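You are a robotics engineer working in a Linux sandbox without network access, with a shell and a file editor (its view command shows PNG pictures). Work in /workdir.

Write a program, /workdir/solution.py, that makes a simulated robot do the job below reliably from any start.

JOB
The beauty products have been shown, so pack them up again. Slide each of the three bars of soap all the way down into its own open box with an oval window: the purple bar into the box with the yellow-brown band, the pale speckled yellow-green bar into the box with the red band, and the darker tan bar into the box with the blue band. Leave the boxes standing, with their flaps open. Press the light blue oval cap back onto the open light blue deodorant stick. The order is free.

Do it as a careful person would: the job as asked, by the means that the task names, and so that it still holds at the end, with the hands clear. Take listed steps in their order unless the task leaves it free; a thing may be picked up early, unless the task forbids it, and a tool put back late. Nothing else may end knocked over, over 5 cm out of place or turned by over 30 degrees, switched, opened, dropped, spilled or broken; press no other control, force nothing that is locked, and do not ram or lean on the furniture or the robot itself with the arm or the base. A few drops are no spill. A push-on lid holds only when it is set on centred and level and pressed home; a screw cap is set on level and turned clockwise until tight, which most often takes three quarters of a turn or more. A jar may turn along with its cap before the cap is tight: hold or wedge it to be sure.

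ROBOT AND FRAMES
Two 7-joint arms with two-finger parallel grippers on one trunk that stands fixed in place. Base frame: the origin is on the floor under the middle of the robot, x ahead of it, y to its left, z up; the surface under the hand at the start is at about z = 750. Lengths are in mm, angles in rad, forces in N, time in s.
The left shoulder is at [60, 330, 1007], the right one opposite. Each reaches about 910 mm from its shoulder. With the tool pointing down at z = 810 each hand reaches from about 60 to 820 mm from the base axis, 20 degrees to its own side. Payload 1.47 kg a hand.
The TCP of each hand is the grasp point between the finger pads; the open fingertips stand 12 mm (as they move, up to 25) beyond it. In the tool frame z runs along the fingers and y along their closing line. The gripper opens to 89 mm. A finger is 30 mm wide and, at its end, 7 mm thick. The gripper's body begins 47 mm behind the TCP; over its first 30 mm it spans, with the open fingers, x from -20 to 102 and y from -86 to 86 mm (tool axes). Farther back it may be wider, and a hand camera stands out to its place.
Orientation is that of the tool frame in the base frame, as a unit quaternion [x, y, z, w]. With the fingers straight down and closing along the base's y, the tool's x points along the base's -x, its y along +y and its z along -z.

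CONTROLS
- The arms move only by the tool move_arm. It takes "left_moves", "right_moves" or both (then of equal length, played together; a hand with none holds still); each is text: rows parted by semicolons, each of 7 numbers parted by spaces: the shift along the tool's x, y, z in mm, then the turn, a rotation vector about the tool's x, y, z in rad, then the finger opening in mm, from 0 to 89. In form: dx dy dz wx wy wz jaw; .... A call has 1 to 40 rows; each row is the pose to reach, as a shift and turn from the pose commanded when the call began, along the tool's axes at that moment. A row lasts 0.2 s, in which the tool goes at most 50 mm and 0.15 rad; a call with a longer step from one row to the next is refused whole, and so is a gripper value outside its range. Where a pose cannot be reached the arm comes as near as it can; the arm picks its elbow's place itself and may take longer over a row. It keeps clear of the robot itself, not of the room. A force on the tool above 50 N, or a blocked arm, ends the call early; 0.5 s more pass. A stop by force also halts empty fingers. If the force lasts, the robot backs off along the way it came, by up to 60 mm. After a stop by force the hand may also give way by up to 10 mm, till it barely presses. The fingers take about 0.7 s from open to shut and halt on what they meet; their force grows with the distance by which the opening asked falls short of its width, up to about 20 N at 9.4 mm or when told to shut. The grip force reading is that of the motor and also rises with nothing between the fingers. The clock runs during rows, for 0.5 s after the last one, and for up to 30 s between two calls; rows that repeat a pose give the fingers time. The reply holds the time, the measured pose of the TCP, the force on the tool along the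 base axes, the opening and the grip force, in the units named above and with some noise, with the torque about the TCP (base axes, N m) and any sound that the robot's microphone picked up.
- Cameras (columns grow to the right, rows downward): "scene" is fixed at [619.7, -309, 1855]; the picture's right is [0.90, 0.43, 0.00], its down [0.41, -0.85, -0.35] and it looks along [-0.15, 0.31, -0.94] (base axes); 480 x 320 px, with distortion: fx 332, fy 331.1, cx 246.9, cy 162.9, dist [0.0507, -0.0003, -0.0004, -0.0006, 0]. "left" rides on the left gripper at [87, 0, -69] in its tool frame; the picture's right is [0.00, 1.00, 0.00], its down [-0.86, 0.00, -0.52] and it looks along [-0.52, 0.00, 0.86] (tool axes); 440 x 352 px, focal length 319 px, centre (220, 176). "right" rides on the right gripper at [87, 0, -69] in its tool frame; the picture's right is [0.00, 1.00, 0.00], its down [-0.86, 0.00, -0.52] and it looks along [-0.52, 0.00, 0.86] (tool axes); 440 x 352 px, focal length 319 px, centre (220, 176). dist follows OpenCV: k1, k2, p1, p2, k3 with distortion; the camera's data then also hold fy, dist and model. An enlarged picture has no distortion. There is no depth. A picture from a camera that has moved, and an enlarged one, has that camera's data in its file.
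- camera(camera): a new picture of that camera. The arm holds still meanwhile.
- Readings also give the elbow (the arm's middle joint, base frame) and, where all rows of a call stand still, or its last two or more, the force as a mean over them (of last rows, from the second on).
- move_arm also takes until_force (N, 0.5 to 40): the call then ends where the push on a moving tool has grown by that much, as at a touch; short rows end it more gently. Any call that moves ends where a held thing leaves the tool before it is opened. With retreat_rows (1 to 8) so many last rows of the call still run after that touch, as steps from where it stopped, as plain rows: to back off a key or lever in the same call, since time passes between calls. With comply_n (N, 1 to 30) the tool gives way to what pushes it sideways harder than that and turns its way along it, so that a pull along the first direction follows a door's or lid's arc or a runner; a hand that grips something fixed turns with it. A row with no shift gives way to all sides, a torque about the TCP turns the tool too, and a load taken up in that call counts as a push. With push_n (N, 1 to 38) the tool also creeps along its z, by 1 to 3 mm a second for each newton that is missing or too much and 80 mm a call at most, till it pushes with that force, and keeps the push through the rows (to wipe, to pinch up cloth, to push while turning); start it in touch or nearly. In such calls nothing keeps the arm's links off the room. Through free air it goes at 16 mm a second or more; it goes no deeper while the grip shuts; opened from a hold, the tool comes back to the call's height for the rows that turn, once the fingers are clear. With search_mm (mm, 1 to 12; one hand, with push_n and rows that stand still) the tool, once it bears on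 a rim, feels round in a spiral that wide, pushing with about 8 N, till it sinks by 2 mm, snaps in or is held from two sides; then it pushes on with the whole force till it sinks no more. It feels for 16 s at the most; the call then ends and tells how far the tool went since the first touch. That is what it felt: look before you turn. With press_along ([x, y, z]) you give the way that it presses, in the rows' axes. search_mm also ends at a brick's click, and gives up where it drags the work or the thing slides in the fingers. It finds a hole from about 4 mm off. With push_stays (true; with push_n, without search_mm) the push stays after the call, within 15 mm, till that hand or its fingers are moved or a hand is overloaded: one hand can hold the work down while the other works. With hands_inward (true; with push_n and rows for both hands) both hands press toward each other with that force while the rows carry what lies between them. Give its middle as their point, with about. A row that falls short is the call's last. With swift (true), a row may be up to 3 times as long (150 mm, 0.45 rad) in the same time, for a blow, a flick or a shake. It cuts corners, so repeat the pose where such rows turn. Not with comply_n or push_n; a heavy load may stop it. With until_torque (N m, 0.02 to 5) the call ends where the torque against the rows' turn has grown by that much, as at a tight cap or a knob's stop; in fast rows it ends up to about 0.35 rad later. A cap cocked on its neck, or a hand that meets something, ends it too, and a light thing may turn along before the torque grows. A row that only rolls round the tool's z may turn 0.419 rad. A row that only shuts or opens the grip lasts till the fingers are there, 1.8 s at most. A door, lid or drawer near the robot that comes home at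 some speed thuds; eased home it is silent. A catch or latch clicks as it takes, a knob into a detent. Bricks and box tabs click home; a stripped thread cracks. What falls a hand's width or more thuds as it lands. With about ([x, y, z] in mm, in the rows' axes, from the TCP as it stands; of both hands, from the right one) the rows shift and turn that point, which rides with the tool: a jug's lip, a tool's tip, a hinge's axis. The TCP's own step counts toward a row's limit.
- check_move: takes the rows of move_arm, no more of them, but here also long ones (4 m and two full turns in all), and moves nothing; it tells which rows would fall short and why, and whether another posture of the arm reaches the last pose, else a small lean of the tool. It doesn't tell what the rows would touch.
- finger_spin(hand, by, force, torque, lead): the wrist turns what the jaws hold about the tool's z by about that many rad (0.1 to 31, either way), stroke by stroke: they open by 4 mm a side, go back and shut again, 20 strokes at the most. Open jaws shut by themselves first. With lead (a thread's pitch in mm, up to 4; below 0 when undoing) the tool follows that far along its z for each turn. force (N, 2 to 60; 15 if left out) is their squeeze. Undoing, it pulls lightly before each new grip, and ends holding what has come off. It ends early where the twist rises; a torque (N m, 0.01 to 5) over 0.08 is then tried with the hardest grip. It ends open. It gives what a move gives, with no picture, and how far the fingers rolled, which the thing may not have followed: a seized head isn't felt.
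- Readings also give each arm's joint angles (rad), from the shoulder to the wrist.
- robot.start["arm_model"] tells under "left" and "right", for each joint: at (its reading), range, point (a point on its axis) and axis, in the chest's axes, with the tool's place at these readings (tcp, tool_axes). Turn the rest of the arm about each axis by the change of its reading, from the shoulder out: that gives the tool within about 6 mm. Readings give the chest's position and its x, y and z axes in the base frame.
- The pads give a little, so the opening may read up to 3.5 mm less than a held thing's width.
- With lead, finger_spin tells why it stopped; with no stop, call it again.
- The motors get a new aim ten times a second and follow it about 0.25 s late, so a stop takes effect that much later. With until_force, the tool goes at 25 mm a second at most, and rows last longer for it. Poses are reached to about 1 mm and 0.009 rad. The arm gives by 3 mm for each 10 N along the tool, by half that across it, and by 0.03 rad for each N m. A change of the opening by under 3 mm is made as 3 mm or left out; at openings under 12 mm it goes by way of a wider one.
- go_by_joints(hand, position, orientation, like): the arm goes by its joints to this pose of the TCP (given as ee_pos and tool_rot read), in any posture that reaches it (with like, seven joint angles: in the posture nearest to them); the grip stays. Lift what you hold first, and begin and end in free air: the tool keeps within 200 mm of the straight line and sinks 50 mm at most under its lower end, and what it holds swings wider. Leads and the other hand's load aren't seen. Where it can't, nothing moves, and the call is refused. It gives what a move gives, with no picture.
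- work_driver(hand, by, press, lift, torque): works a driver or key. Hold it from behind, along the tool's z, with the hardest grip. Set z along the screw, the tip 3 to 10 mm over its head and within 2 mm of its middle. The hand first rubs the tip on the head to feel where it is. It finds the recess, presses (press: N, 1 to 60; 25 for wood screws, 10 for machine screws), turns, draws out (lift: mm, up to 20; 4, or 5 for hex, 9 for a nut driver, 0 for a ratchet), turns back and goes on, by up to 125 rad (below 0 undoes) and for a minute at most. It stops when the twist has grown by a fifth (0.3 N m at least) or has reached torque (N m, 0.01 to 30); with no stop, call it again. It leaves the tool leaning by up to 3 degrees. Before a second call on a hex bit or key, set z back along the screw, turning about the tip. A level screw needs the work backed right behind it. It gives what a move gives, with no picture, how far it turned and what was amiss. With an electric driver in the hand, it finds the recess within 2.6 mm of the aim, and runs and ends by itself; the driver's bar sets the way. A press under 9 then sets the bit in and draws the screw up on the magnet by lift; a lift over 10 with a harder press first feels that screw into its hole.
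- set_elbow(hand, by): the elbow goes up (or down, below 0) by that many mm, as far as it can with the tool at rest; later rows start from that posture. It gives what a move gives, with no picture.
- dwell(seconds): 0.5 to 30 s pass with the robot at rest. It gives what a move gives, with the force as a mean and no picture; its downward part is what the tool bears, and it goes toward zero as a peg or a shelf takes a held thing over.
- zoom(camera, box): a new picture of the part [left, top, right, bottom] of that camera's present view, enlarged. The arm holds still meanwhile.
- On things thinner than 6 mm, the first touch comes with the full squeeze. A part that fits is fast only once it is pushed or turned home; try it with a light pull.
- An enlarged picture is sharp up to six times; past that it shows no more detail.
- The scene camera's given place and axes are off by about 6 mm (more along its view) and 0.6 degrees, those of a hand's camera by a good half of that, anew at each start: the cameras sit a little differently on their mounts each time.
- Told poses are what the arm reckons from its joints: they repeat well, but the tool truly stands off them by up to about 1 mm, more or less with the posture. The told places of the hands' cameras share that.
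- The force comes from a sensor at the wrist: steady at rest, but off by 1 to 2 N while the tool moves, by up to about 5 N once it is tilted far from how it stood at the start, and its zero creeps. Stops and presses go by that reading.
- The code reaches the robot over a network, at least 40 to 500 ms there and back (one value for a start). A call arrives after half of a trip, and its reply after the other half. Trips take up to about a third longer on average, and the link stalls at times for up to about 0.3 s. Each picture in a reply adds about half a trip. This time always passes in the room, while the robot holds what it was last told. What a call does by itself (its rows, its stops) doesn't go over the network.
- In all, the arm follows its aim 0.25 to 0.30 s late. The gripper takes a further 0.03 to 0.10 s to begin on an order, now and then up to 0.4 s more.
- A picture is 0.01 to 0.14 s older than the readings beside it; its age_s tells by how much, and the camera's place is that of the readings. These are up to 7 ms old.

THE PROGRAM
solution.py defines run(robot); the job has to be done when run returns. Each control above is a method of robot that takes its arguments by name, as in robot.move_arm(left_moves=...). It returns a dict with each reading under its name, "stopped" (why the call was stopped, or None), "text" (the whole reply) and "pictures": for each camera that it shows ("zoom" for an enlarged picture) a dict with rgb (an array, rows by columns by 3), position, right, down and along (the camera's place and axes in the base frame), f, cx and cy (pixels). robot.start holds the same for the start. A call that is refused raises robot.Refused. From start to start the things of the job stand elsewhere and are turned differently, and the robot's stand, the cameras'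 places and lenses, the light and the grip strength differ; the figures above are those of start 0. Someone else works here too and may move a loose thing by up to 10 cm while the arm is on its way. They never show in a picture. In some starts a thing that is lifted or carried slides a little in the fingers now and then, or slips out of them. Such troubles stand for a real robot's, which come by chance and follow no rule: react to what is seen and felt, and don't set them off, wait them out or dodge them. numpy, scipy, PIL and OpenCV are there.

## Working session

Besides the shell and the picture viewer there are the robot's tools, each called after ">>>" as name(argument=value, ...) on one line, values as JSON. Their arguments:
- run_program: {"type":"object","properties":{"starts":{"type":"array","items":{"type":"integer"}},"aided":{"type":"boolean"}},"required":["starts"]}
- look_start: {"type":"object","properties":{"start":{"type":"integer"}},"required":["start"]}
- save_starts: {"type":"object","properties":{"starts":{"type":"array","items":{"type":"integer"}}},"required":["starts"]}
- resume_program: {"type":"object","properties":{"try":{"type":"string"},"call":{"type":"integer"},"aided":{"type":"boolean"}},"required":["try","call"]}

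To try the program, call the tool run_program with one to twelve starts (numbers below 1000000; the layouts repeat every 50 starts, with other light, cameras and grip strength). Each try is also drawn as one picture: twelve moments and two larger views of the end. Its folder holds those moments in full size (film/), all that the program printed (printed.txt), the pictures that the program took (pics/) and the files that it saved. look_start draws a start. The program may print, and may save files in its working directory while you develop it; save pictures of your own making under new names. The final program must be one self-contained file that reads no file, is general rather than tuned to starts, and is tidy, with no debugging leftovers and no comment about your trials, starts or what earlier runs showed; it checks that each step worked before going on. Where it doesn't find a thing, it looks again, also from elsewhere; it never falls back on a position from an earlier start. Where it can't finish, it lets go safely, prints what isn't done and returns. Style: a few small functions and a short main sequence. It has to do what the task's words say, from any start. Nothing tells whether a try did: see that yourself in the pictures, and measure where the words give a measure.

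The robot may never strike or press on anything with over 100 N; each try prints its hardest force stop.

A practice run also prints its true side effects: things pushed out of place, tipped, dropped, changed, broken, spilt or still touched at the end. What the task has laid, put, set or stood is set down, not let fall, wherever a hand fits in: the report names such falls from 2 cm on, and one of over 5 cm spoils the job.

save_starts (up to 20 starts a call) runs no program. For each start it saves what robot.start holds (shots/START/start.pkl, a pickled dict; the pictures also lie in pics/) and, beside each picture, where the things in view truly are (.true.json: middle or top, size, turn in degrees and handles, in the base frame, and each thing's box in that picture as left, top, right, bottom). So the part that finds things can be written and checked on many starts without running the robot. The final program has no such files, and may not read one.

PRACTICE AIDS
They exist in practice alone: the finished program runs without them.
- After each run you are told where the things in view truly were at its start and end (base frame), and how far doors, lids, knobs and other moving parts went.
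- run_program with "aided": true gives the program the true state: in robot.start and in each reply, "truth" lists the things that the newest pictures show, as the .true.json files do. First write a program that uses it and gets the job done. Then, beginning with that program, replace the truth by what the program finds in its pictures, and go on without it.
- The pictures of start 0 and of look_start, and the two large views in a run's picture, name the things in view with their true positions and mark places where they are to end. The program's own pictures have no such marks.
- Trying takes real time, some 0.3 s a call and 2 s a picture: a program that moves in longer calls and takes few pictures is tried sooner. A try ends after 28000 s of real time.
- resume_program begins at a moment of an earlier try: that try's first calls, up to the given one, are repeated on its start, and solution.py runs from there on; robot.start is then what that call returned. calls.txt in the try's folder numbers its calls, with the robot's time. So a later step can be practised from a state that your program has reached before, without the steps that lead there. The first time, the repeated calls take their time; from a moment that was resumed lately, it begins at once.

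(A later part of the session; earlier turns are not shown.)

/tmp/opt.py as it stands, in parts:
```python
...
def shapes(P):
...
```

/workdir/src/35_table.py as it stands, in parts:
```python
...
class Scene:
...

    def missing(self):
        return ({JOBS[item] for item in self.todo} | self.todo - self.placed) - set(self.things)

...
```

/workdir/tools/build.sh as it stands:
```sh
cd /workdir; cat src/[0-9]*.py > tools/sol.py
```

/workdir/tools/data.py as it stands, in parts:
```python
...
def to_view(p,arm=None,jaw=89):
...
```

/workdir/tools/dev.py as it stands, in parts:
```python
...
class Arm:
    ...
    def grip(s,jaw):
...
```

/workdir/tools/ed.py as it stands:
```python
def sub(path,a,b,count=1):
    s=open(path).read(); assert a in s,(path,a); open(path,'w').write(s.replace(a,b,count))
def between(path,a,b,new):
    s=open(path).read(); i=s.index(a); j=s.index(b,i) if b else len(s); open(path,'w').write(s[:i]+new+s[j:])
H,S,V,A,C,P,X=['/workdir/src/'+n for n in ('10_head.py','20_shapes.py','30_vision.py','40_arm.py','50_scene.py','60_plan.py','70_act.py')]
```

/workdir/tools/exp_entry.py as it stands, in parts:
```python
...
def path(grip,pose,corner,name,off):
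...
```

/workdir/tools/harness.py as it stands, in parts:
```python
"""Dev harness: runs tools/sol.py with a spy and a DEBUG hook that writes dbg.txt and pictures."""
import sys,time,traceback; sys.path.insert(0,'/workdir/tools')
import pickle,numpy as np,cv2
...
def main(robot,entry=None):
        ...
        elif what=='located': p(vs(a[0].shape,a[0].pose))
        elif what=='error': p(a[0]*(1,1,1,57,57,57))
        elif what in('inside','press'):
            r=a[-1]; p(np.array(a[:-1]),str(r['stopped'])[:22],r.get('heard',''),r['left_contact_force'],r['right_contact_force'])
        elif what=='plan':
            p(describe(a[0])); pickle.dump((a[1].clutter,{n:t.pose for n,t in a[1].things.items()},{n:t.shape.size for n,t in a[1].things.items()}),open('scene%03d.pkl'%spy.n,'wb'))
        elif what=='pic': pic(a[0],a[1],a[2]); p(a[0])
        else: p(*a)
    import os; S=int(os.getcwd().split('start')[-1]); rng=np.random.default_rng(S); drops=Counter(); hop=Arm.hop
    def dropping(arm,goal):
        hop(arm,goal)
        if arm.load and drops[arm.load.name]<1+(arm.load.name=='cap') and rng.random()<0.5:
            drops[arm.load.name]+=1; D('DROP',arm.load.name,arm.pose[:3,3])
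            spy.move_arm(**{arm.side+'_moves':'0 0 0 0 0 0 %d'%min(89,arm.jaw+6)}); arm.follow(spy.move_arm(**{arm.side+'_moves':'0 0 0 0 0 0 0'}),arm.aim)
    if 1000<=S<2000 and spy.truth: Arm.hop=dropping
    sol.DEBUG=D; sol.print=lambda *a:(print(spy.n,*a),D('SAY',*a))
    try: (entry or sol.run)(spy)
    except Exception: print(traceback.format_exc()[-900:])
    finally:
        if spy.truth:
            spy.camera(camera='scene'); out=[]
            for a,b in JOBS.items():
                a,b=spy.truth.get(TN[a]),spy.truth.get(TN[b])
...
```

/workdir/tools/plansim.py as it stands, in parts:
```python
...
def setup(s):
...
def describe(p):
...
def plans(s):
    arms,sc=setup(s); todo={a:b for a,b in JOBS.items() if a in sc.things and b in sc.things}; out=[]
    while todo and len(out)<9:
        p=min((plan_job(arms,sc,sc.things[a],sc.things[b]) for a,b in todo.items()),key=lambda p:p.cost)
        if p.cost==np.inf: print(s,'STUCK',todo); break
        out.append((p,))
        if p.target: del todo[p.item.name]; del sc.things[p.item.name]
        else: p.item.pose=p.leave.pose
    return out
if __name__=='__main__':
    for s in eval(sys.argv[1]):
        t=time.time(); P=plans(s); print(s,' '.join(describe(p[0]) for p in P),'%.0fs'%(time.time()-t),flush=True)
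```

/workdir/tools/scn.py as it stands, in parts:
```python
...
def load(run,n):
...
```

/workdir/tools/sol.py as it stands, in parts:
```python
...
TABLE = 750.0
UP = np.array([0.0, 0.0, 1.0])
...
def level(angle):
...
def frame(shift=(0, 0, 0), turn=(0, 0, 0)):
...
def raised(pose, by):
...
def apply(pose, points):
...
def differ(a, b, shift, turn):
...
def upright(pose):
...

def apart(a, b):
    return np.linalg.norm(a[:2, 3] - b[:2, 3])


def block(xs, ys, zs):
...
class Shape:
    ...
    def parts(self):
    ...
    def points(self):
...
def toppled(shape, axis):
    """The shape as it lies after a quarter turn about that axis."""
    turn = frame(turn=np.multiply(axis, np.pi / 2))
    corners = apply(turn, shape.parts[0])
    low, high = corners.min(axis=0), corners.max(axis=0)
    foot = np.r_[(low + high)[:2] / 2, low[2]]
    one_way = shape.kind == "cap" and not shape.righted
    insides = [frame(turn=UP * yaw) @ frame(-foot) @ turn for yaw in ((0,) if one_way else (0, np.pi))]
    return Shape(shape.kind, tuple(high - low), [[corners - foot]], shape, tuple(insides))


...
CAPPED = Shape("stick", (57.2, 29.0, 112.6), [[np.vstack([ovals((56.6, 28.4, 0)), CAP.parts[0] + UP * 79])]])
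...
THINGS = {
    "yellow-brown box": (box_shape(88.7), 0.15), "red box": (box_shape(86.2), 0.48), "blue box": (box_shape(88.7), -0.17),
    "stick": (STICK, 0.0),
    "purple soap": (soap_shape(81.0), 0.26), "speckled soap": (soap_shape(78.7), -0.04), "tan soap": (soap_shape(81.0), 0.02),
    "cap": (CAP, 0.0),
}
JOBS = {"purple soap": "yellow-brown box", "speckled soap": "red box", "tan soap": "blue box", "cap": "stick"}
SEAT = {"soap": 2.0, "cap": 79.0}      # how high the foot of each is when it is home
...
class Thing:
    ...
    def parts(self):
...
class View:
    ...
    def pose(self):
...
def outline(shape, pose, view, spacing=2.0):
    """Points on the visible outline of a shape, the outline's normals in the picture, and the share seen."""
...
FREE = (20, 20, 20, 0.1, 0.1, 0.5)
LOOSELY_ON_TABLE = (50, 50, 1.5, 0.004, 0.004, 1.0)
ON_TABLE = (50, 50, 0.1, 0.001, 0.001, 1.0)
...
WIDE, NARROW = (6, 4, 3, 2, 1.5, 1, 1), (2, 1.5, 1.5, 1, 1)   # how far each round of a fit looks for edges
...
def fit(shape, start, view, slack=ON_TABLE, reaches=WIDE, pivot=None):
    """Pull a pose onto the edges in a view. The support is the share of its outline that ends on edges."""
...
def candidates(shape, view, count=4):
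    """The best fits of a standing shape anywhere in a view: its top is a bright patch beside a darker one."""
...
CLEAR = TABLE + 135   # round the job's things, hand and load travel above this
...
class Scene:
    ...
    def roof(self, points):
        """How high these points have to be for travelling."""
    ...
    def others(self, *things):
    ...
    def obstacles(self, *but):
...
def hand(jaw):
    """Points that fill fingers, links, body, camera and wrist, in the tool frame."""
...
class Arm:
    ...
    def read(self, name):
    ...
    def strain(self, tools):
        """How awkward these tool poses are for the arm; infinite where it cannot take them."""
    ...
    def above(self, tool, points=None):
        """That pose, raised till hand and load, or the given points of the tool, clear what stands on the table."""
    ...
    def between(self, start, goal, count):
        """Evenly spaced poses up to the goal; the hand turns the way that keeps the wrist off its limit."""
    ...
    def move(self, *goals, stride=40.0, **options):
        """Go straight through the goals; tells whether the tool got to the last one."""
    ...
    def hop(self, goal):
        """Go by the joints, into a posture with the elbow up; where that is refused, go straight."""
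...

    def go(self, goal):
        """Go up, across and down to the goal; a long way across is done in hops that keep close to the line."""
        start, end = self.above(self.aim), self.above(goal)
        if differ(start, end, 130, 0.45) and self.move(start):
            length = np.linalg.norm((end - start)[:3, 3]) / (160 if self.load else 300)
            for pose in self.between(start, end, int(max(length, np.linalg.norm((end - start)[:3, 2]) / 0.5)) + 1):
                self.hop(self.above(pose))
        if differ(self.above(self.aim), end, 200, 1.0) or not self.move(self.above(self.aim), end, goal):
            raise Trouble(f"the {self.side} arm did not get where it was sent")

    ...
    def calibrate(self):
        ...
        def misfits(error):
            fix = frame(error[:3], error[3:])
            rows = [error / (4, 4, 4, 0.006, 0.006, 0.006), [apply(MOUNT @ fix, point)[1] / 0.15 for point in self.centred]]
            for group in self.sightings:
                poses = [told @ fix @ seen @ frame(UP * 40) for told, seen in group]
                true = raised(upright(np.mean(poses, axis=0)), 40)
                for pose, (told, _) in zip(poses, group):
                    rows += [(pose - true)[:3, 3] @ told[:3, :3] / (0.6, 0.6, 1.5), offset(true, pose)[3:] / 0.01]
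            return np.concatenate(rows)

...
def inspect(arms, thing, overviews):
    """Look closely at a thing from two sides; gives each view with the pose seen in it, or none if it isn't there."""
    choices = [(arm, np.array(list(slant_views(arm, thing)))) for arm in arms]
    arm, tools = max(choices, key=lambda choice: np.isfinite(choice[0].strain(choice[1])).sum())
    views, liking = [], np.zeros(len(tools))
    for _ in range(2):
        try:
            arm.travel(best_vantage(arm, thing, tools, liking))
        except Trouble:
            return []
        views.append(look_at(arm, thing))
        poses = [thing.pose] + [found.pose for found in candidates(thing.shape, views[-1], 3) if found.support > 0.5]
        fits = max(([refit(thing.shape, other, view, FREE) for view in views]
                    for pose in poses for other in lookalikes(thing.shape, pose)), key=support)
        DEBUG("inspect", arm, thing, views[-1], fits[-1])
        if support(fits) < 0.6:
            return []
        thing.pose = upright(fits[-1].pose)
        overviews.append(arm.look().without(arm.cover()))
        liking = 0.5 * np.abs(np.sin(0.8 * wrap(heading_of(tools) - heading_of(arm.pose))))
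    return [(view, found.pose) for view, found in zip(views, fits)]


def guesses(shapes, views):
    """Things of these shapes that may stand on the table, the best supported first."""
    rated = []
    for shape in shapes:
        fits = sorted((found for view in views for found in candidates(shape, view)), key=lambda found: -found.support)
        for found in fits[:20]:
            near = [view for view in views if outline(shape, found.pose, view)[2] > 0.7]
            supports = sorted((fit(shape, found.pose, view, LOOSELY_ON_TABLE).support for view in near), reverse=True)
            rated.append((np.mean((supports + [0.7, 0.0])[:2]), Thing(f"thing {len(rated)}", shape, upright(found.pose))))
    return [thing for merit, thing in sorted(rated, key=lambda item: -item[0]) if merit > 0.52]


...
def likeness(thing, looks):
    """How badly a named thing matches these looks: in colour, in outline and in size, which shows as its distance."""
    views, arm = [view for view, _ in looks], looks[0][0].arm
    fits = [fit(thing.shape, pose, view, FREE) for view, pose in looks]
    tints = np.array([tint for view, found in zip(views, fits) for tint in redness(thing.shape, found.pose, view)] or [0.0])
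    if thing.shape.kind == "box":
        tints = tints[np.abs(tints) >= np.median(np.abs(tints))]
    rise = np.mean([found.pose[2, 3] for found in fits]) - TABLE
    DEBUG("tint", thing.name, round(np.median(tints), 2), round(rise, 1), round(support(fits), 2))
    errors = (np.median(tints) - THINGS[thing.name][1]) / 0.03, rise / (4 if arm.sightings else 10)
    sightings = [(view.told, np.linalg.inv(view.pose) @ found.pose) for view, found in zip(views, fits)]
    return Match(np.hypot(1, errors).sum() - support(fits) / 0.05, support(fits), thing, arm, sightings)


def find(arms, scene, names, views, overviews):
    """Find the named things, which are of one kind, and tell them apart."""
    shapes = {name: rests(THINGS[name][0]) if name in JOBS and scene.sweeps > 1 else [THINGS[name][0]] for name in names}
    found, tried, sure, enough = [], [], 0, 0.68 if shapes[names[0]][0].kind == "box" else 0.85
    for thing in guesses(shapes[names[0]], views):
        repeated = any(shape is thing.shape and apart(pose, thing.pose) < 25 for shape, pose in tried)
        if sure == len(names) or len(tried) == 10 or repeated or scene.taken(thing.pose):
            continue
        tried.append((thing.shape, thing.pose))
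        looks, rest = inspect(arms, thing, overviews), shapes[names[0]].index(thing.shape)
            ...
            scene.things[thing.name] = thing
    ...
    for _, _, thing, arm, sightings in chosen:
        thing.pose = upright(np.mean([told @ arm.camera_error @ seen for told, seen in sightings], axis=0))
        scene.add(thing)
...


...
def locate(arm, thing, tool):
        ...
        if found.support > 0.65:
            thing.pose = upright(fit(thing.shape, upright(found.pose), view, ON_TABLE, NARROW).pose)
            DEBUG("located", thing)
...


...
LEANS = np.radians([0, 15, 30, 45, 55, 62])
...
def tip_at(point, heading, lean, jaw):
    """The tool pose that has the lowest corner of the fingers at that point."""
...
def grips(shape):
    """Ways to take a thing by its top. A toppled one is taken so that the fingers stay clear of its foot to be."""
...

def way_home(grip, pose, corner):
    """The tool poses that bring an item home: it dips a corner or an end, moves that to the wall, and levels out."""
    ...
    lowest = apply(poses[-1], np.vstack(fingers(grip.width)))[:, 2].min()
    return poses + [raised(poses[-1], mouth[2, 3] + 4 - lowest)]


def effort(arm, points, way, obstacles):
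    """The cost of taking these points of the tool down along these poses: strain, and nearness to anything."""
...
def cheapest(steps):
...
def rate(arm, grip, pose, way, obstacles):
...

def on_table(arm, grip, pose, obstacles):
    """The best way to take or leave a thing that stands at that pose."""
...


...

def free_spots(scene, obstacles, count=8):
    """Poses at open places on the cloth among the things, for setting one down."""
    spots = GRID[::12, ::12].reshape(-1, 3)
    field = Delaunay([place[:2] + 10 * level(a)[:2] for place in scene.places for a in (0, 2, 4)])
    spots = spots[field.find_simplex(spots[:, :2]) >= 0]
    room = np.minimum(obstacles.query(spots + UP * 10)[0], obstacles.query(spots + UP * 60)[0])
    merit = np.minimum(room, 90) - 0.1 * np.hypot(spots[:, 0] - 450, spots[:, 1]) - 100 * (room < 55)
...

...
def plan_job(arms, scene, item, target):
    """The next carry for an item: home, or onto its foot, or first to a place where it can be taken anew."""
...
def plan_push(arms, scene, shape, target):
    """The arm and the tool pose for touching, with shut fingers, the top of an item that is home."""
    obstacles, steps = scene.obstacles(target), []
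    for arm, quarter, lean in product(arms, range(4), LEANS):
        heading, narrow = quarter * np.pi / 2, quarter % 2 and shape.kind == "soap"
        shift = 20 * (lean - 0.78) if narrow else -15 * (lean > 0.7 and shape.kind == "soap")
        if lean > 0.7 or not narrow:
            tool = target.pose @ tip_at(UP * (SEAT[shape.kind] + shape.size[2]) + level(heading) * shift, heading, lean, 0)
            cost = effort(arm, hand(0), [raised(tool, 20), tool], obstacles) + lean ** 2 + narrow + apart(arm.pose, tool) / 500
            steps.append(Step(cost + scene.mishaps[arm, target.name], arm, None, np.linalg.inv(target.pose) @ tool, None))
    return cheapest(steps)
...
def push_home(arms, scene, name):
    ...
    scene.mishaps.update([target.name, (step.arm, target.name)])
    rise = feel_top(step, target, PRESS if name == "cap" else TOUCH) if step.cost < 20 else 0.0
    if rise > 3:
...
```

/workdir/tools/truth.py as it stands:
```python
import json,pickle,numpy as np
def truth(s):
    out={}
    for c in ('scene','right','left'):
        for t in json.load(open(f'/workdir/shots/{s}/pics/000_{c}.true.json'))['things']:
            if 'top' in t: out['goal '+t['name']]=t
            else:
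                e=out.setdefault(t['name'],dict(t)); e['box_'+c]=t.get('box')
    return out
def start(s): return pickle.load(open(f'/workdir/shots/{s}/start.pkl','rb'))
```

View /workdir/view/m.png

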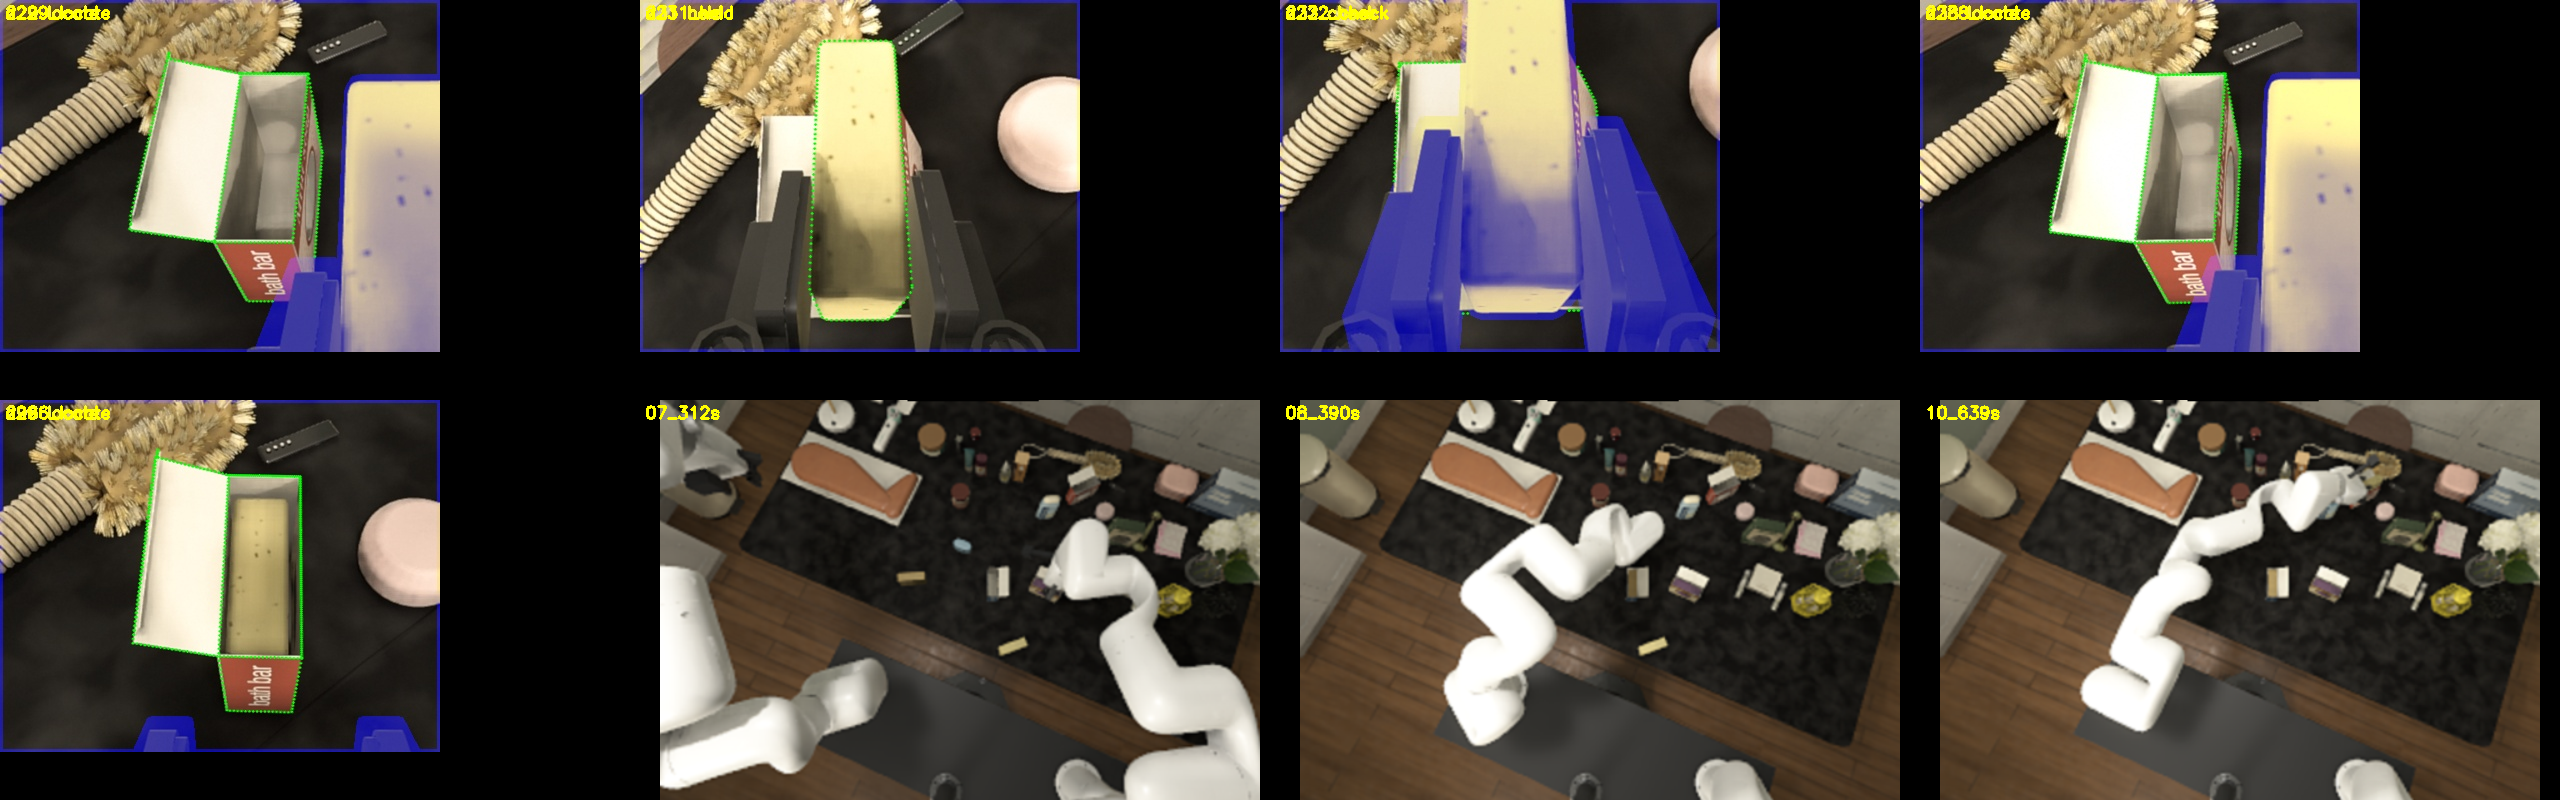

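```bash
cd /workdir && cat > tools/moved.py <<'E'
"""things whose true place jumped between two replies without being near a hand"""
import sys,glob,pickle,numpy as np
for d in sorted(glob.glob('/workdir/runs/%s*'%sys.argv[1])):
    try: L=pickle.load(open(d+'/log.pkl','rb'))
    except Exception: continue
    first={}; out=[]
    for i,(n,a,r) in enumerate(L):
        for t in r.get('truth',[]):
            if 'centre' not in t or 'flap' in t['name']: continue
            c=np.array(t['centre']); k=t['name']
            if k not in first: first[k]=(i,c,t.get('yaw')); continue
            if first[k] is None: continue
            if np.linalg.norm(c-first[k][1])>9:
                if abs(c[2]-first[k][1][2])<2 and np.linalg.norm(c-first[k][1])<130: out.append('%s %d-%d %s'%(k,first[k][0],i,(c-first[k][1])[:2]))
                first[k]=None
            else: first[k]=(i,first[k][1],0)
    print(d.split('/')[-1],out)
E
for r in 015 017 018 021 028; do python tools/moved.py $r; done | cut -c1-250
```

```text
015_start100 ['perfume vial 46-47 [   3. -113.]']
015_start212 ['perfume vial 41-41 [   3. -113.]', 'perfume cap 57-57 [   3. -114.]']
015_start218 ['perfume vial 38-38 [   3. -113.]']
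015_start234 ['perfume vial 28-28 [ -4. 113.]', 'perfume cap 28-28 [ -4. 114.]']
015_start235 []
015_start241 ['perfume vial 0-0 [   3. -113.]']
017_start150 ['perfume vial 34-35 [   3. -113.]', 'perfume cap 145-145 [   3. -114.]', 'lavender soap box 418-419 [-7.  6.]']
018_start250 ['perfume vial 33-33 [   3. -113.]']
018_start52 ['perfume vial 45-49 [   3. -113.]', 'perfume cap 180-192 [   3. -114.]']
018_start68 ['perfume vial 30-30 [   3. -113.]', 'perfume cap 76-229 [   3. -114.]']
018_start84 ['perfume cap 80-81 [ -3. 114.]', 'perfume vial 303-303 [ -3. 113.]']
021_start1003 ['perfume vial 39-39 [   3. -113.]', 'mint soap box 127-128 [26. 36.]', 'perfume cap 332-332 [   3. -114.]']
021_start1005 ['perfume cap 47-48 [ -3. 114.]', 'perfume vial 47-54 [ -3. 113.]', 'face oil box 344-345 [18.  9.]']
021_start1011 ['perfume vial 2-54 [   3. -113.]', 'perfume cap 142-148 [   3. -114.]']
021_start1019 ['perfume vial 35-41 [   3. -113.]', 'perfume cap 246-285 [   3. -114.]']
021_start1026 ['perfume vial 63-75 [   3. -113.]', 'perfume cap 63-75 [   3. -114.]']
021_start1047 ['perfume vial 39-46 [   3. -113.]', 'perfume cap 73-100 [   3. -114.]']
028_start2002 ['perfume vial 36-47 [   3. -113.]']
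028_start2018 ['perfume vial 53-53 [   3. -113.]', 'perfume cap 53-56 [   3. -114.]', 'mint soap box 290-291 [-10.  -6.]']
028_start2020 ['perfume vial 127-127 [ -4. 113.]']
028_start2032 ['perfume vial 43-47 [   3. -113.]', 'perfume cap 54-67 [   3. -114.]']
028_start2034 ['perfume cap 172-173 [ -3. 114.]', 'perfume vial 373-373 [ -3. 113.]']
028_start2037 ['perfume vial 2-3 [   3. -113.]', 'perfume cap 2-28 [   3. -114.]']
```

```bash
cd /workdir && cat > tools/slips.py <<'E'
"""where natural slips happened"""
import sys,glob,pickle,numpy as np,re
for d in sorted(glob.glob('/workdir/runs/%s*'%sys.argv[1])):
    try: L=pickle.load(open(d+'/log.pkl','rb'))
    except Exception: continue
    for l in open(d+'/dbg.txt'):
        if 'slipped out' in l:
            n=int(l.split()[0]); name,a,r=L[n]; side=a.get('hand') or ('left' if 'left_moves' in a else 'right')
            j=max(i for i in range(n) if L[i][0]=='move_arm' and str(L[i][1].get(side+'_moves','')).count(';')==0 and L[i][2][side+'_gripper_width']>20 and L[i][2][side+'_grasp_force']>8 and L[i-1][2].get(side+'_grasp_force',9)<5)
            g=L[j][2]; item=' '.join(l.split()[5:7]); key={'tan soap':'oatmeal soap','purple soap':'lavender soap','speckled soap':'mint soap'}.get(item,'deodorant cap')
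            after=next((t for _,_,q in L[n+1:] for t in q.get('truth',[]) if t['name']==key and 'centre' in t),None)
            print(d[-13:],item,name[:4],'dt %.1f'%(r['clock']-g['clock']),'moved',np.round(np.subtract(r[side+'_ee_pos'],g[side+'_ee_pos'])),str(r['stopped'])[:30],'land',after and (np.round(np.subtract(after['centre'],r[side+'_ee_pos'])[:2]),after['centre'][2],after['tilt']))
E
for r in 015 017 018 028; do python tools/slips.py $r; done | cut -c1-200
```

```text
s/018_start84 cap has go_b dt 8.9 moved [-267.  198.  142.] stopped (left hand): the held  land (array([-86., -54.]), 764.0, 90)
s/018_start84 speckled soap go_b dt 4.4 moved [-32. -85. 130.] stopped (left hand): the held  land (array([66., 61.]), 762.0, 90)
028_start2032 tan soap move dt 3.5 moved [  0.   1. 135.] stopped in row 3 (left hand):  land (array([-20.,  17.]), 762.0, 90)
028_start2032 purple soap move dt 3.5 moved [  0.   1. 135.] stopped in row 3 (left hand):  land (array([ 18., -32.]), 778.0, 0)
028_start2034 tan soap move dt 2.1 moved [-0.  0. 42.] stopped in row 5 (left hand):  land (array([-5.,  0.]), 778.0, 0)
028_start2034 cap has go_b dt 8.6 moved [-239.  242.  135.] stopped (left hand): the held  land (array([-19.,  -6.]), 767.0, 0)
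```

```bash
cd /workdir && cat tools/scn.py; python - <<'E'
import sys; sys.path.insert(0,'tools')
from ed import *
sub(P,"def way_home(grip, pose, corner):","def way_home(grip, pose, corner, depth):")
sub(P,"raised(poses[-1], mouth[2, 3] + 4 - lowest)]","raised(poses[-1], max(mouth[2, 3] + 4 - lowest, 12 - depth))]")
between(P,"def on_table","def free_spots",'''def choose(arm, grip, obstacles, poses, ways, spare_ways):
    """The cheapest step for these poses and ways; where it is awkward, the spare ways are tried too."""
    step = cheapest(rate(arm, grip, pose, way, obstacles) for pose, way in product(poses, ways))
    if not 1 < step.cost < np.inf:
        return step
    spare = cheapest(rate(arm, grip, pose, way, obstacles) for pose, way in product(poses, spare_ways))
    return cheapest([step, spare._replace(cost=spare.cost + 0.35)])


def on_table(arm, grip, pose, obstacles):
    """The best way to take or leave a thing that stands at that pose."""
    straight, *sideways = (partial(way_in, back=back) for back in (0, -35, 35))
    return choose(arm, grip, obstacles, [pose], [straight], sideways)


def at_target(arm, grip, target, obstacles):
    """The best way round, corner to dip and depth to go to, for bringing an item home."""
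    seats = [target.pose @ frame(UP * SEAT[grip.shape.kind], UP * turn) for turn in (0, np.pi)]
    corners = block((-1, 1), (-1, 1) if grip.shape.kind == "soap" else [0], [0])
    deep, shallow = ([partial(way_home, corner=corner, depth=depth) for corner in corners] for depth in (40, 20))
    return choose(arm, grip, obstacles, seats, deep, shallow)


''')
sub(P,'''    for arm, quarter, lean in product(arms, range(4), LEANS):
        heading, narrow = quarter * np.pi / 2, quarter % 2 and shape.kind == "soap"
''','''    for arm, quarter, skew, lean in product(arms, range(4), (0, -0.35, 0.35), LEANS):
        heading, narrow = quarter * np.pi / 2, quarter % 2 and shape.kind == "soap"
''')
sub(P,'''        if lean > 0.7 or not narrow:
            tool = target.pose @ tip_at(UP * (SEAT[shape.kind] + shape.size[2]) + level(heading) * shift, heading, lean, 0)
            cost = effort(arm, hand(0), [raised(tool, 20), tool], obstacles) + lean ** 2 + narrow + apart(arm.pose, tool) / 500
''','''        if lean > 0.7 or not (narrow or skew):
            tool = target.pose @ tip_at(UP * (SEAT[shape.kind] + shape.size[2]) + level(heading) * shift, heading + skew, lean, 0)
            cost = effort(arm, hand(0), [raised(tool, 20), tool], obstacles) + lean ** 2 + narrow + 2 * abs(skew) + apart(arm.pose, tool) / 500
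''')
sub(X,"if step.cost < 20 else 0.0","if step.cost < 9 else 0.0")
sub('tools/plansim.py',"        if p.target: del todo[p.item.name]; del sc.things[p.item.name]","        if p.target:\n            del todo[p.item.name]; del sc.things[p.item.name]\n            if p.item.name=='cap': p.target.shape=CAPPED\n            q=plan_push(arms,sc,p.item.shape,p.target); out[-1]=(p,q.cost)")
sub('tools/plansim.py',"' '.join(describe(p[0]) for p in P)","' '.join(describe(p[0])+('p%.1f'%p[1] if p[1:] else '') for p in P)")
E
sh tools/build.sh; python tools/plansim.py "[18]" & python - <<'E'
import sys; sys.path.insert(0,'/workdir/tools')
from sol import *
import scn,glob
print(sorted(glob.glob('/workdir/runs/028_start2034/scene*')))
E
wait
```

```text
"""load(run, n): arms and scene as they were at a plan"""
import sys; sys.path.insert(0,'/workdir/tools')
import pickle
from sol import *
class R: pass
def load(run,n):
    d='/workdir/runs/'+run; r=R(); r.start=pickle.load(open(d+'/log.pkl','rb'))[0][2]
    sc=Scene(); arms=Arm(r,'left',sc),Arm(r,'right',sc); c,P=pickle.load(open(d+'/scene%03d.pkl'%n,'rb'))[:2]
    for k,p in P.items(): sc.add(Thing(k,THINGS[k][0],p))
    sc.clutter=c; return arms,sc
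def topview(sc,extra=(),out='/workdir/view/top.png'):
    im=np.zeros((1000,1600,3),np.uint8); im[:]=cv2.resize(((sc.heights-CLEAR)/175*60).astype(np.uint8),(1600,1000))[...,None]*0
    def put(P,col=None):
        for x,y,z in P[np.argsort(P[:,2])]:
            cv2.circle(im,(int(800-y),int(1080-x)),2,col or (int(255-(z-750)*2),int((z-750)*2),0),-1)
    put(sc.clutter)
    for t in sc.things.values(): put(apply(t.pose,t.shape.points),(0,200,255))
    for P in extra: put(P,(0,0,255))
    cv2.imwrite(out,cv2.resize(im,None,fx=.6,fy=.6,interpolation=cv2.INTER_AREA))
['/workdir/runs/028_start2034/scene091.pkl', '/workdir/runs/028_start2034/scene122.pkl', '/workdir/runs/028_start2034/scene175.pkl', '/workdir/runs/028_start2034/scene207.pkl', '/workdir/runs/028_start2034/scene226.pkl', '/workdir/runs/028_start2034/scene278.pkl', '/workdir/runs/028_start2034/scene330.pkl', '/workdir/runs/028_start2034/scene364.pkl', '/workdir/runs/028_start2034/scene390.pkl']
18 pur:rT0(0.0+0.1)p0.5 tan:lT0(0.1+0.1)p0.2 cap:lT30(0.5+0.4)p1.3 spe:lT55(1.3+7.8)p3.9 28s
```

```bash
cd /workdir && cat > /tmp/t1.py <<'E'
import sys; sys.path.insert(0,'/workdir/tools')
from sol import *
import scn,plansim
np.set_printoptions(precision=0,suppress=True)
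def why(step,obstacles):
    arm,grip=step.arm,step.grip; way=step.way(grip,step.pose); H=hand(grip.opening)
    for k,pose in enumerate(way):
        d,i=obstacles.query(apply(pose,H)); j=d.argmin(); sw=apply(pose,H); roof=arm.scene.roof(sw)
        print('  ',k,'gap %.0f'%d[j],'n',(d<5).sum(),'tool pt',H[j],'obst',obstacles.data[i[j]],'roof %.1f'%(((roof-sw[:,2])*(roof>CLEAR)).max()/40),'strain %.1f'%arm.strain(pose))
arms,sc=scn.load('028_start2034',364)
it,tg=sc.things['speckled soap'],sc.things['red box']
p=plan_job(arms,sc,it,tg); print(plansim.describe(p)); why(p.take,sc.obstacles(it))
arms,sc=plansim.setup(18); sc.things['stick'].shape=CAPPED; it,tg=sc.things['speckled soap'],sc.things['red box']; ob=sc.obstacles(it,tg)
S=sorted((at_target(a,g,tg,ob) for a in arms for g in grips(it.shape)),key=lambda s:s.cost)
for s in S[:3]: print(s.arm.side,s.cost,s.grip.width,s.grip.cost,s.way.keywords); why(s,ob)
E
python /tmp/t1.py | cut -c1-150
```

```text
spe:lT62>504,420(19.5+8.3)
   0 gap 1 n 42 tool pt [-108.   32. -241.] obst [628. 620. 874.] roof 0.6 strain 0.5
   1 gap 0 n 161 tool pt [-108.  -19. -241.] obst [648. 668. 834.] roof 1.6 strain 0.6
   2 gap 1 n 179 tool pt [ -82.    6. -267.] obst [628. 648. 866.] roof 1.7 strain 0.6
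left 7.784901903063344 25.0 1.6450273863983553 {'corner': array([-1.,  1.,  0.]), 'depth': 20}
   0 gap 46 n 0 tool pt [-62.  25. -85.] obst [771.  27. 863.] roof -0.0 strain 0.4
   1 gap 34 n 0 tool pt [-62.  12. -85.] obst [771.  27. 863.] roof -0.0 strain 0.4
   2 gap 35 n 0 tool pt [-62.  12. -85.] obst [774.  22. 863.] roof -0.0 strain 0.5
   3 gap 11 n 0 tool pt [-62.  12. -85.] obst [771.  40. 863.] roof -0.0 strain 0.4
   4 gap 5 n 2 tool pt [-62. -12. -85.] obst [786.  61. 863.] roof -0.0 strain 0.4
   5 gap 3 n 5 tool pt [-62. -12. -85.] obst [786.  61. 857.] roof -0.0 strain 0.4
left 7.784901903063412 25.0 1.6450273863983553 {'corner': array([ 1., -1.,  0.]), 'depth': 20}
   0 gap 46 n 0 tool pt [-62.  25. -85.] obst [771.  27. 863.] roof -0.0 strain 0.4
   1 gap 34 n 0 tool pt [-62.  12. -85.] obst [771.  27. 863.] roof -0.0 strain 0.4
   2 gap 35 n 0 tool pt [-62.  12. -85.] obst [774.  22. 863.] roof -0.0 strain 0.5
   3 gap 11 n 0 tool pt [-62.  12. -85.] obst [771.  40. 863.] roof -0.0 strain 0.4
   4 gap 5 n 2 tool pt [-62. -12. -85.] obst [786.  61. 863.] roof -0.0 strain 0.4
   5 gap 3 n 5 tool pt [-62. -12. -85.] obst [786.  61. 857.] roof -0.0 strain 0.4
right 7.8386919223092715 78.7 1.4196645531620753 {'corner': array([-1., -1.,  0.]), 'depth': 40}
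   0 gap 40 n 0 tool pt [ -7. -86. -47.] obst [782.   7. 863.] roof 6.3 strain 0.2
   1 gap 37 n 0 tool pt [  7. -86. -47.] obst [782.   7. 863.] roof 6.6 strain 0.2
   2 gap 33 n 0 tool pt [  9. -56.  12.] obst [807.  21. 863.] roof 6.6 strain 0.1
   3 gap 35 n 0 tool pt [ -7. -86. -47.] obst [782.   7. 863.] roof 5.1 strain 0.4
   4 gap 33 n 0 tool pt [ -7. -86. -47.] obst [782.   7. 863.] roof 5.2 strain 0.5
   5 gap 28 n 0 tool pt [  7. -86. -47.] obst [782.   7. 863.] roof 5.6 strain 0.5
```

```bash
cd /workdir && cat > /tmp/t2.py <<'E'
import sys; sys.path.insert(0,'/workdir/tools')
from sol import *
import plansim
tot=[]
for s in range(50):
    arms,sc=plansim.setup(s)
    for a,b in JOBS.items():
        if a not in sc.things or b not in sc.things: continue
        it,tg=sc.things[a],sc.things[b]
        light=cKDTree(np.vstack([apply(t.pose,t.shape.points) for t in sc.others(it,tg) if t.name not in JOBS]+[sc.clutter])[:,:2])
        p,q=it.pose[:3,3],tg.pose[:3,3]; q=q-(q-p)/np.linalg.norm(q-p)*60; side=np.cross(UP,q-p)/np.linalg.norm(q-p); t=np.linspace(0,1,30)[:,None]
        def expo(a,b):
            P=p+(q-p)*t+side*(a*np.sin(np.pi*t)+b*np.sin(2*np.pi*t)); d=light.query(P[:,:2])[0]; L=np.linalg.norm(np.diff(P,axis=0),axis=1)
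            return (np.clip((55-d[1:])/35,0,1)*L).sum(),L.sum()
        R=[expo(a,b) for a in range(-160,161,40) for b in (-60,0,60)]
        tot.append((*expo(0,0),*min(R,key=lambda r:r[0]+0.15*r[1])))
print(np.mean(tot,axis=0))
E
python /tmp/t2.py
```

```text
[ 49.60541572 252.83032134  14.00640666 281.39868393]
```

```bash
cd /workdir && python - <<'E'
import sys; sys.path.insert(0,'tools')
from ed import *
T='/workdir/src/35_table.py'
sub(T,'''    def missing(self):''','''    def amid(self, points):
        """Whether these points lie among the places of the things, and so surely over the table."""
        field = Delaunay([place[:2] + 10 * level(a)[:2] for place in self.places for a in (0, 2, 4)])
        return field.find_simplex(points[..., :2]) >= 0

    def missing(self):''')
sub(P,'''    field = Delaunay([place[:2] + 10 * level(a)[:2] for place in scene.places for a in (0, 2, 4)])
    spots = spots[field.find_simplex(spots[:, :2]) >= 0]
''','''    spots = spots[scene.amid(spots)]
''')
between(A,"    def go(self","        if differ(self.above(self.aim), end, 200",'''    def detour(self, start, end):
        """The pose to pass on the way, so that the load goes round the things rather than over them."""
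        below, shifts = cKDTree(self.scene.obstacles().data[:, :2]), range(-120, 121, 60)
        vias = np.array([frame(shift) @ pose for pose in list(self.between(start, end, 4))[:3] for shift in block(shifts, shifts, [0])])
        middles = (vias @ self.load.pose)[:, :2, 3]
        risk = 30 * self.strain(vias) + 500 * ~self.scene.amid(middles)
        for pose in (start, end):
            legs = np.linspace((pose @ self.load.pose)[:2, 3], middles, 15)
            risk += np.linalg.norm(legs[0] - middles, axis=1) * np.interp(below.query(legs)[0], (20, 55), (1.15, 0.15)).mean(axis=0)
        return [vias[risk.argmin()]] if risk.min() < 500 else []

    def go(self, goal):
        """Go up, across and down to the goal; a long way across is done in hops that keep close to the line."""
        start, end = self.above(self.aim), self.above(goal)
        if differ(start, end, 130, 0.45) and self.move(start):
            for stop in (self.detour(start, end) if self.load else []) + [end]:
                way, turn = np.linalg.norm((stop - self.aim)[:3, [3, 2]], axis=0)
                for pose in self.between(self.aim, stop, int(max(way / (160 if self.load else 300), turn / 0.5)) + 1):
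                    self.hop(self.above(pose))
''')
E
sh tools/build.sh; cat tools/data.py; grep -E "DROP|SAY|plan|found" runs/021_start1019/dbg.txt | cut -c1-130 | sed -n 9,32p
```

```text
import sys; sys.path.insert(0,'/workdir/tools')
import pickle,glob,numpy as np,cv2
from sol import *
from mont import mont
class FakeArm:
    def __init__(s,e=np.eye(4)): s.camera_error=e; s.sightings=[]; s.side='?'
    calibrate=Arm.calibrate
def to_view(p,arm=None,jaw=89):
    pose=np.eye(4); pose[:3]=np.column_stack([p[k] for k in ("right","down","along","position")]); pose[:3,:3]=Rotation.from_matrix(pose[:3,:3]).as_matrix()
    v=View(arm or FakeArm(),pose,p['rgb'],p['f'],(p['cx'],p['cy']))
    return v.without([apply(pose@np.linalg.inv(MOUNT),f) for f in fingers(jaw)]) if jaw else v
def load(pat):
    out={}
    for f in sorted(glob.glob('/workdir/runs/'+pat)):
        d=pickle.load(open(f,'rb')); T={}
        for t in d.get('truth',[])+[t for L in d.get('looks',[]) for t in L['truth']]:
            if t['name'].endswith(('soap','soap box','deodorant cap','stick')):
                c=t.get('centre') or t['top']; T[t['name']]=standing(c[0],c[1],np.radians(t['yaw']))
        d['T']=T; out[f.split('/')[3]]=d
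    return out
def draw(view,items,S=1):
    im=cv2.resize(np.clip(view.rgb,0,255).astype(np.uint8)[...,::-1].copy(),None,fx=S,fy=S)
    for shape,pose in items:
        p,n,_=outline(shape,pose,view)
        for u in (view.project(p)+.5)*S-.5: cv2.circle(im,(int(u[0]*16),int(u[1]*16)),12,(0,255,0),-1,cv2.LINE_AA,4)
    im[cv2.resize(view.open,None,fx=S,fy=S,interpolation=0)==0,0]=160
    return im
134 t233 cpu44 plan pur:rT0(0.0+0.0)
149 t276 cpu44 DROP purple soap [378.9 104.9 942.2]
151 t278 cpu44 SAY the purple soap has slipped out of the fingers
203 t368 cpu55 found tan soap  vs oatmeal soap [ 0.1 -0.1  0.1] dyaw -0.5 tilt 0
203 t368 cpu55 found speckled soap  vs mint soap [0.3 0.5 0.1] dyaw 0.2 tilt 0
203 t368 cpu55 found purple soap  vs lavender soap [0.5 0.2 0.1] dyaw 0.1 tilt 0
203 t368 cpu66 plan tan:rT0(0.0+0.0)
215 t400 cpu66 DROP tan soap [490.  123.1 941.1]
217 t403 cpu66 SAY the tan soap has slipped out of the fingers
300 t539 cpu79 found purple soap  vs lavender soap [0.7 0.5 0.1] dyaw 0.2 tilt 0
300 t539 cpu79 found speckled soap  vs mint soap [0.3 0.4 0.1] dyaw 0.2 tilt 0
300 t539 cpu79 found tan soap  vs deodorant cap [232.3 399.9  11.1] dyaw 89.8 tilt 0
300 t539 cpu91 plan spe:rT0(0.1+0.2)
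312 t571 cpu91 DROP speckled soap [ 370.8 -112.   941.6]
314 t574 cpu91 SAY the speckled soap has slipped out of the fingers
402 t722 cpu102 found speckled soap  vs mint soap [0.8 0.8 0.1] dyaw -0.1 tilt 0
402 t722 cpu102 found purple soap  vs lavender soap [0.6 0.5 0.1] dyaw 0.2 tilt 0
402 t722 cpu111 plan spe:rE0(0.3+0.3)
432 t791 cpu118 plan pur:rT15(2.7+0.0)
461 t854 cpu121 plan cap:lT0b(8.7+0.5)
469 t868 cpu121 SAY the cap is not where it was
556 t1013 cpu132 found tan soap  vs deodorant cap [224.6 396.4  11.1] dyaw 89.9 tilt 0
616 t1118 cpu145 found cap  vs deodorant cap [-0.9 -0.6 -0.2] dyaw -0.7 tilt 0
616 t1118 cpu154 plan tan:lT0(3.0+0.6)
```

```bash
cd /workdir && python - <<'E'
import sys; sys.path.insert(0,'tools')
from ed import *
sub(H,'''def apart(a, b):''','''def settled(pose):
    """That pose put squarely on the table, unless it clearly leans or lies on something."""
    return pose if differ(upright(pose), pose, 18, 0.1) else upright(pose)


def apart(a, b):''')
sub(S,'''    """The shape as it lies after a quarter turn about that axis."""''','''    """The shape as it lies after turning about that axis, whose length counts quarter turns."""''')
between(C,"def guesses","Match = ",'''def guesses(shapes, views, leaning):
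    """Things of these shapes that may stand on the table, or lean on something; the best supported come first."""
    rated, looks = [], [(shape, shape, np.eye(4)) for shape in shapes]
    for shape, axis in product(shapes, [(0.3, 0, 0), (0, 0.3, 0)] if leaning else []):
        looks.append((shape, tilted := toppled(shape, axis), tilted.insides[0]))
    for shape, look, inside in looks:
        fits = sorted((found for view in views for found in candidates(look, view)), key=lambda found: -found.support)
        for found in fits[:20]:
            near = [view for view in views if outline(look, found.pose, view)[2] > 0.7]
            slack = FREE if leaning else LOOSELY_ON_TABLE
            supports = sorted((fit(look, found.pose, view, slack).support for view in near), reverse=True)
            rated.append((np.mean((supports + [0.7, 0.0])[:2]), Thing(f"thing {len(rated)}", shape, upright(found.pose) @ inside)))
    return [thing for merit, thing in sorted(rated, key=lambda item: -item[0]) if merit > 0.52]


''')
sub(C,"guesses(shapes[names[0]], views):","guesses(shapes[names[0]], views, set(names) & set(JOBS) & scene.unfound):")
sub(C,"        thing.pose = upright(fits[-1].pose)","        thing.pose = settled(fits[-1].pose)")
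sub(C,"    rise = np.mean([found.pose[2, 3] for found in fits]) - TABLE","    rise = min(np.mean([apply(found.pose, thing.shape.parts[-1])[:, 2].min() for found in fits]) - TABLE, 20)")
sub(C,"thing.pose = upright(np.mean([told","thing.pose = settled(np.mean([told")
sub(C,"thing.pose = upright(fit(thing.shape, upright(found.pose), view, ON_TABLE, NARROW).pose)","thing.pose = settled(fit(thing.shape, settled(found.pose), view, ON_TABLE, NARROW).pose)")
sub(A,'''                poses = [told @ fix @ seen @ frame(UP * 40) for told, seen in group]
                true = raised(upright(np.mean(poses, axis=0)), 40)
                for pose, (told, _) in zip(poses, group):''','''                poses = np.array([told @ fix @ seen for told, seen in group])
                true = settled(poses.mean(axis=0)) @ frame(UP * 40)
                for pose, (told, _) in zip(poses @ frame(UP * 40), group):''')
E
sh tools/build.sh; cat > /tmp/t3.py <<'E'
import sys,time; sys.path.insert(0,'/workdir/tools')
from data import *
import sol
np.set_printoptions(precision=2,suppress=True)
L=pickle.load(open('/workdir/runs/021_start1019/log.pkl','rb'))
cams=[i for i in range(217,300) if L[i][0]=='camera'][:8]; print(cams)
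print([t for i in cams for t in L[i][2]['truth'] if t['name']=='oatmeal soap'][:1])
views=[to_view(list(L[i][2]['pictures'].values())[0]) for i in cams]
src=open('/workdir/tools/sol.py').read().replace("return [thing for merit, thing in sorted(rated","return [(merit,thing) for merit, thing in sorted(rated"); g={}; exec(src,g)
for lean in (False,True):
    t=time.time(); G=g['guesses'](g['rests'](THINGS['tan soap'][0]),views,lean); seen=[]
    for m,th in G:
        if any(s is th.shape and apart(p,th.pose)<25 for s,p in seen): continue
        seen.append((th.shape,th.pose))
        if len(seen)<13: print('%.2f'%m,np.round(th.shape.size),apply(th.pose,UP*th.shape.size[2]/2).round(),'tilt %.0f'%np.degrees(np.arccos(th.pose[2,2])))
    print(time.time()-t)
E
python /tmp/t3.py
```

```text
[224, 227, 230, 232, 237, 240, 243, 245]
[{'name': 'oatmeal soap', 'centre': [481.0, 144.0, 779.0], 'size': [81.0, 25.0, 56.0], 'yaw': -157.0, 'tilt': 41, 'foot_top_z': [750.0, 809.0]}]
0.98 [81. 25. 56.] [224. -45. 778.] tilt 0
0.93 [81. 25. 56.] [ 247. -122.  778.] tilt 0
0.72 [81. 25. 56.] [721. 578. 778.] tilt 0
0.71 [81. 25. 56.] [762. 578. 778.] tilt 0
0.71 [56. 25. 81.] [222. -46. 790.] tilt 0
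0.71 [81. 25. 56.] [ 535. -367.  778.] tilt 0
0.67 [81. 56. 25.] [ 561. -303.  762.] tilt 0
0.67 [56. 25. 81.] [443. -47. 790.] tilt 0
0.66 [81. 25. 56.] [788. 578. 778.] tilt 0
0.66 [56. 25. 81.] [672. -52. 790.] tilt 0
0.65 [81. 56. 25.] [ 559. -336.  762.] tilt 0
0.65 [81. 25. 56.] [ 920. -430.  778.] tilt 0
15.417447805404663
0.99 [81. 25. 56.] [ 247. -122.  778.] tilt 0
0.99 [81. 25. 56.] [224. -45. 778.] tilt 0
0.89 [81. 56. 25.] [482. 145. 773.] tilt 27
0.88 [56. 25. 81.] [222. -46. 790.] tilt 0
0.83 [56. 25. 81.] [232. -43. 798.] tilt 27
0.81 [56. 25. 81.] [647.  92. 790.] tilt 0
0.80 [56. 25. 81.] [ 258. -126.  791.] tilt 27
0.80 [81. 25. 56.] [710. -80. 792.] tilt 27
0.78 [56. 25. 81.] [213. -42. 798.] tilt 27
0.77 [81. 25. 56.] [721. 579. 780.] tilt 27
0.75 [81. 56. 25.] [535.  52. 773.] tilt 27
0.74 [56. 25. 81.] [780. 128. 791.] tilt 27
40.22019052505493
```

```bash
cd /workdir && python - <<'E'
import sys; sys.path.insert(0,'tools')
from ed import *
sub('tools/harness.py',"if 1000<=S<2000 and spy.truth:","if 1000<=S<2000 and spy.truth and robot.start['clock']<1:")
sub('tools/harness.py',"S=int(os.getcwd().split('start')[-1])","S=int(re.findall(r'start(\\d+)',os.getcwd())[-1])")
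sub('tools/harness.py',"import sys,time,traceback;","import sys,time,traceback,re;")
E
sed -n 215,222p runs/021_start1019/calls.txt | cut -c1-150
```

```text
215 399.6 s go_by_joints
216 400.9 s move_arm
217 402.6 s move_arm
218 403.7 s move_arm
219 405.8 s go_by_joints
220 408.3 s go_by_joints
221 410.1 s go_by_joints
222 412.1 s go_by_joints
```

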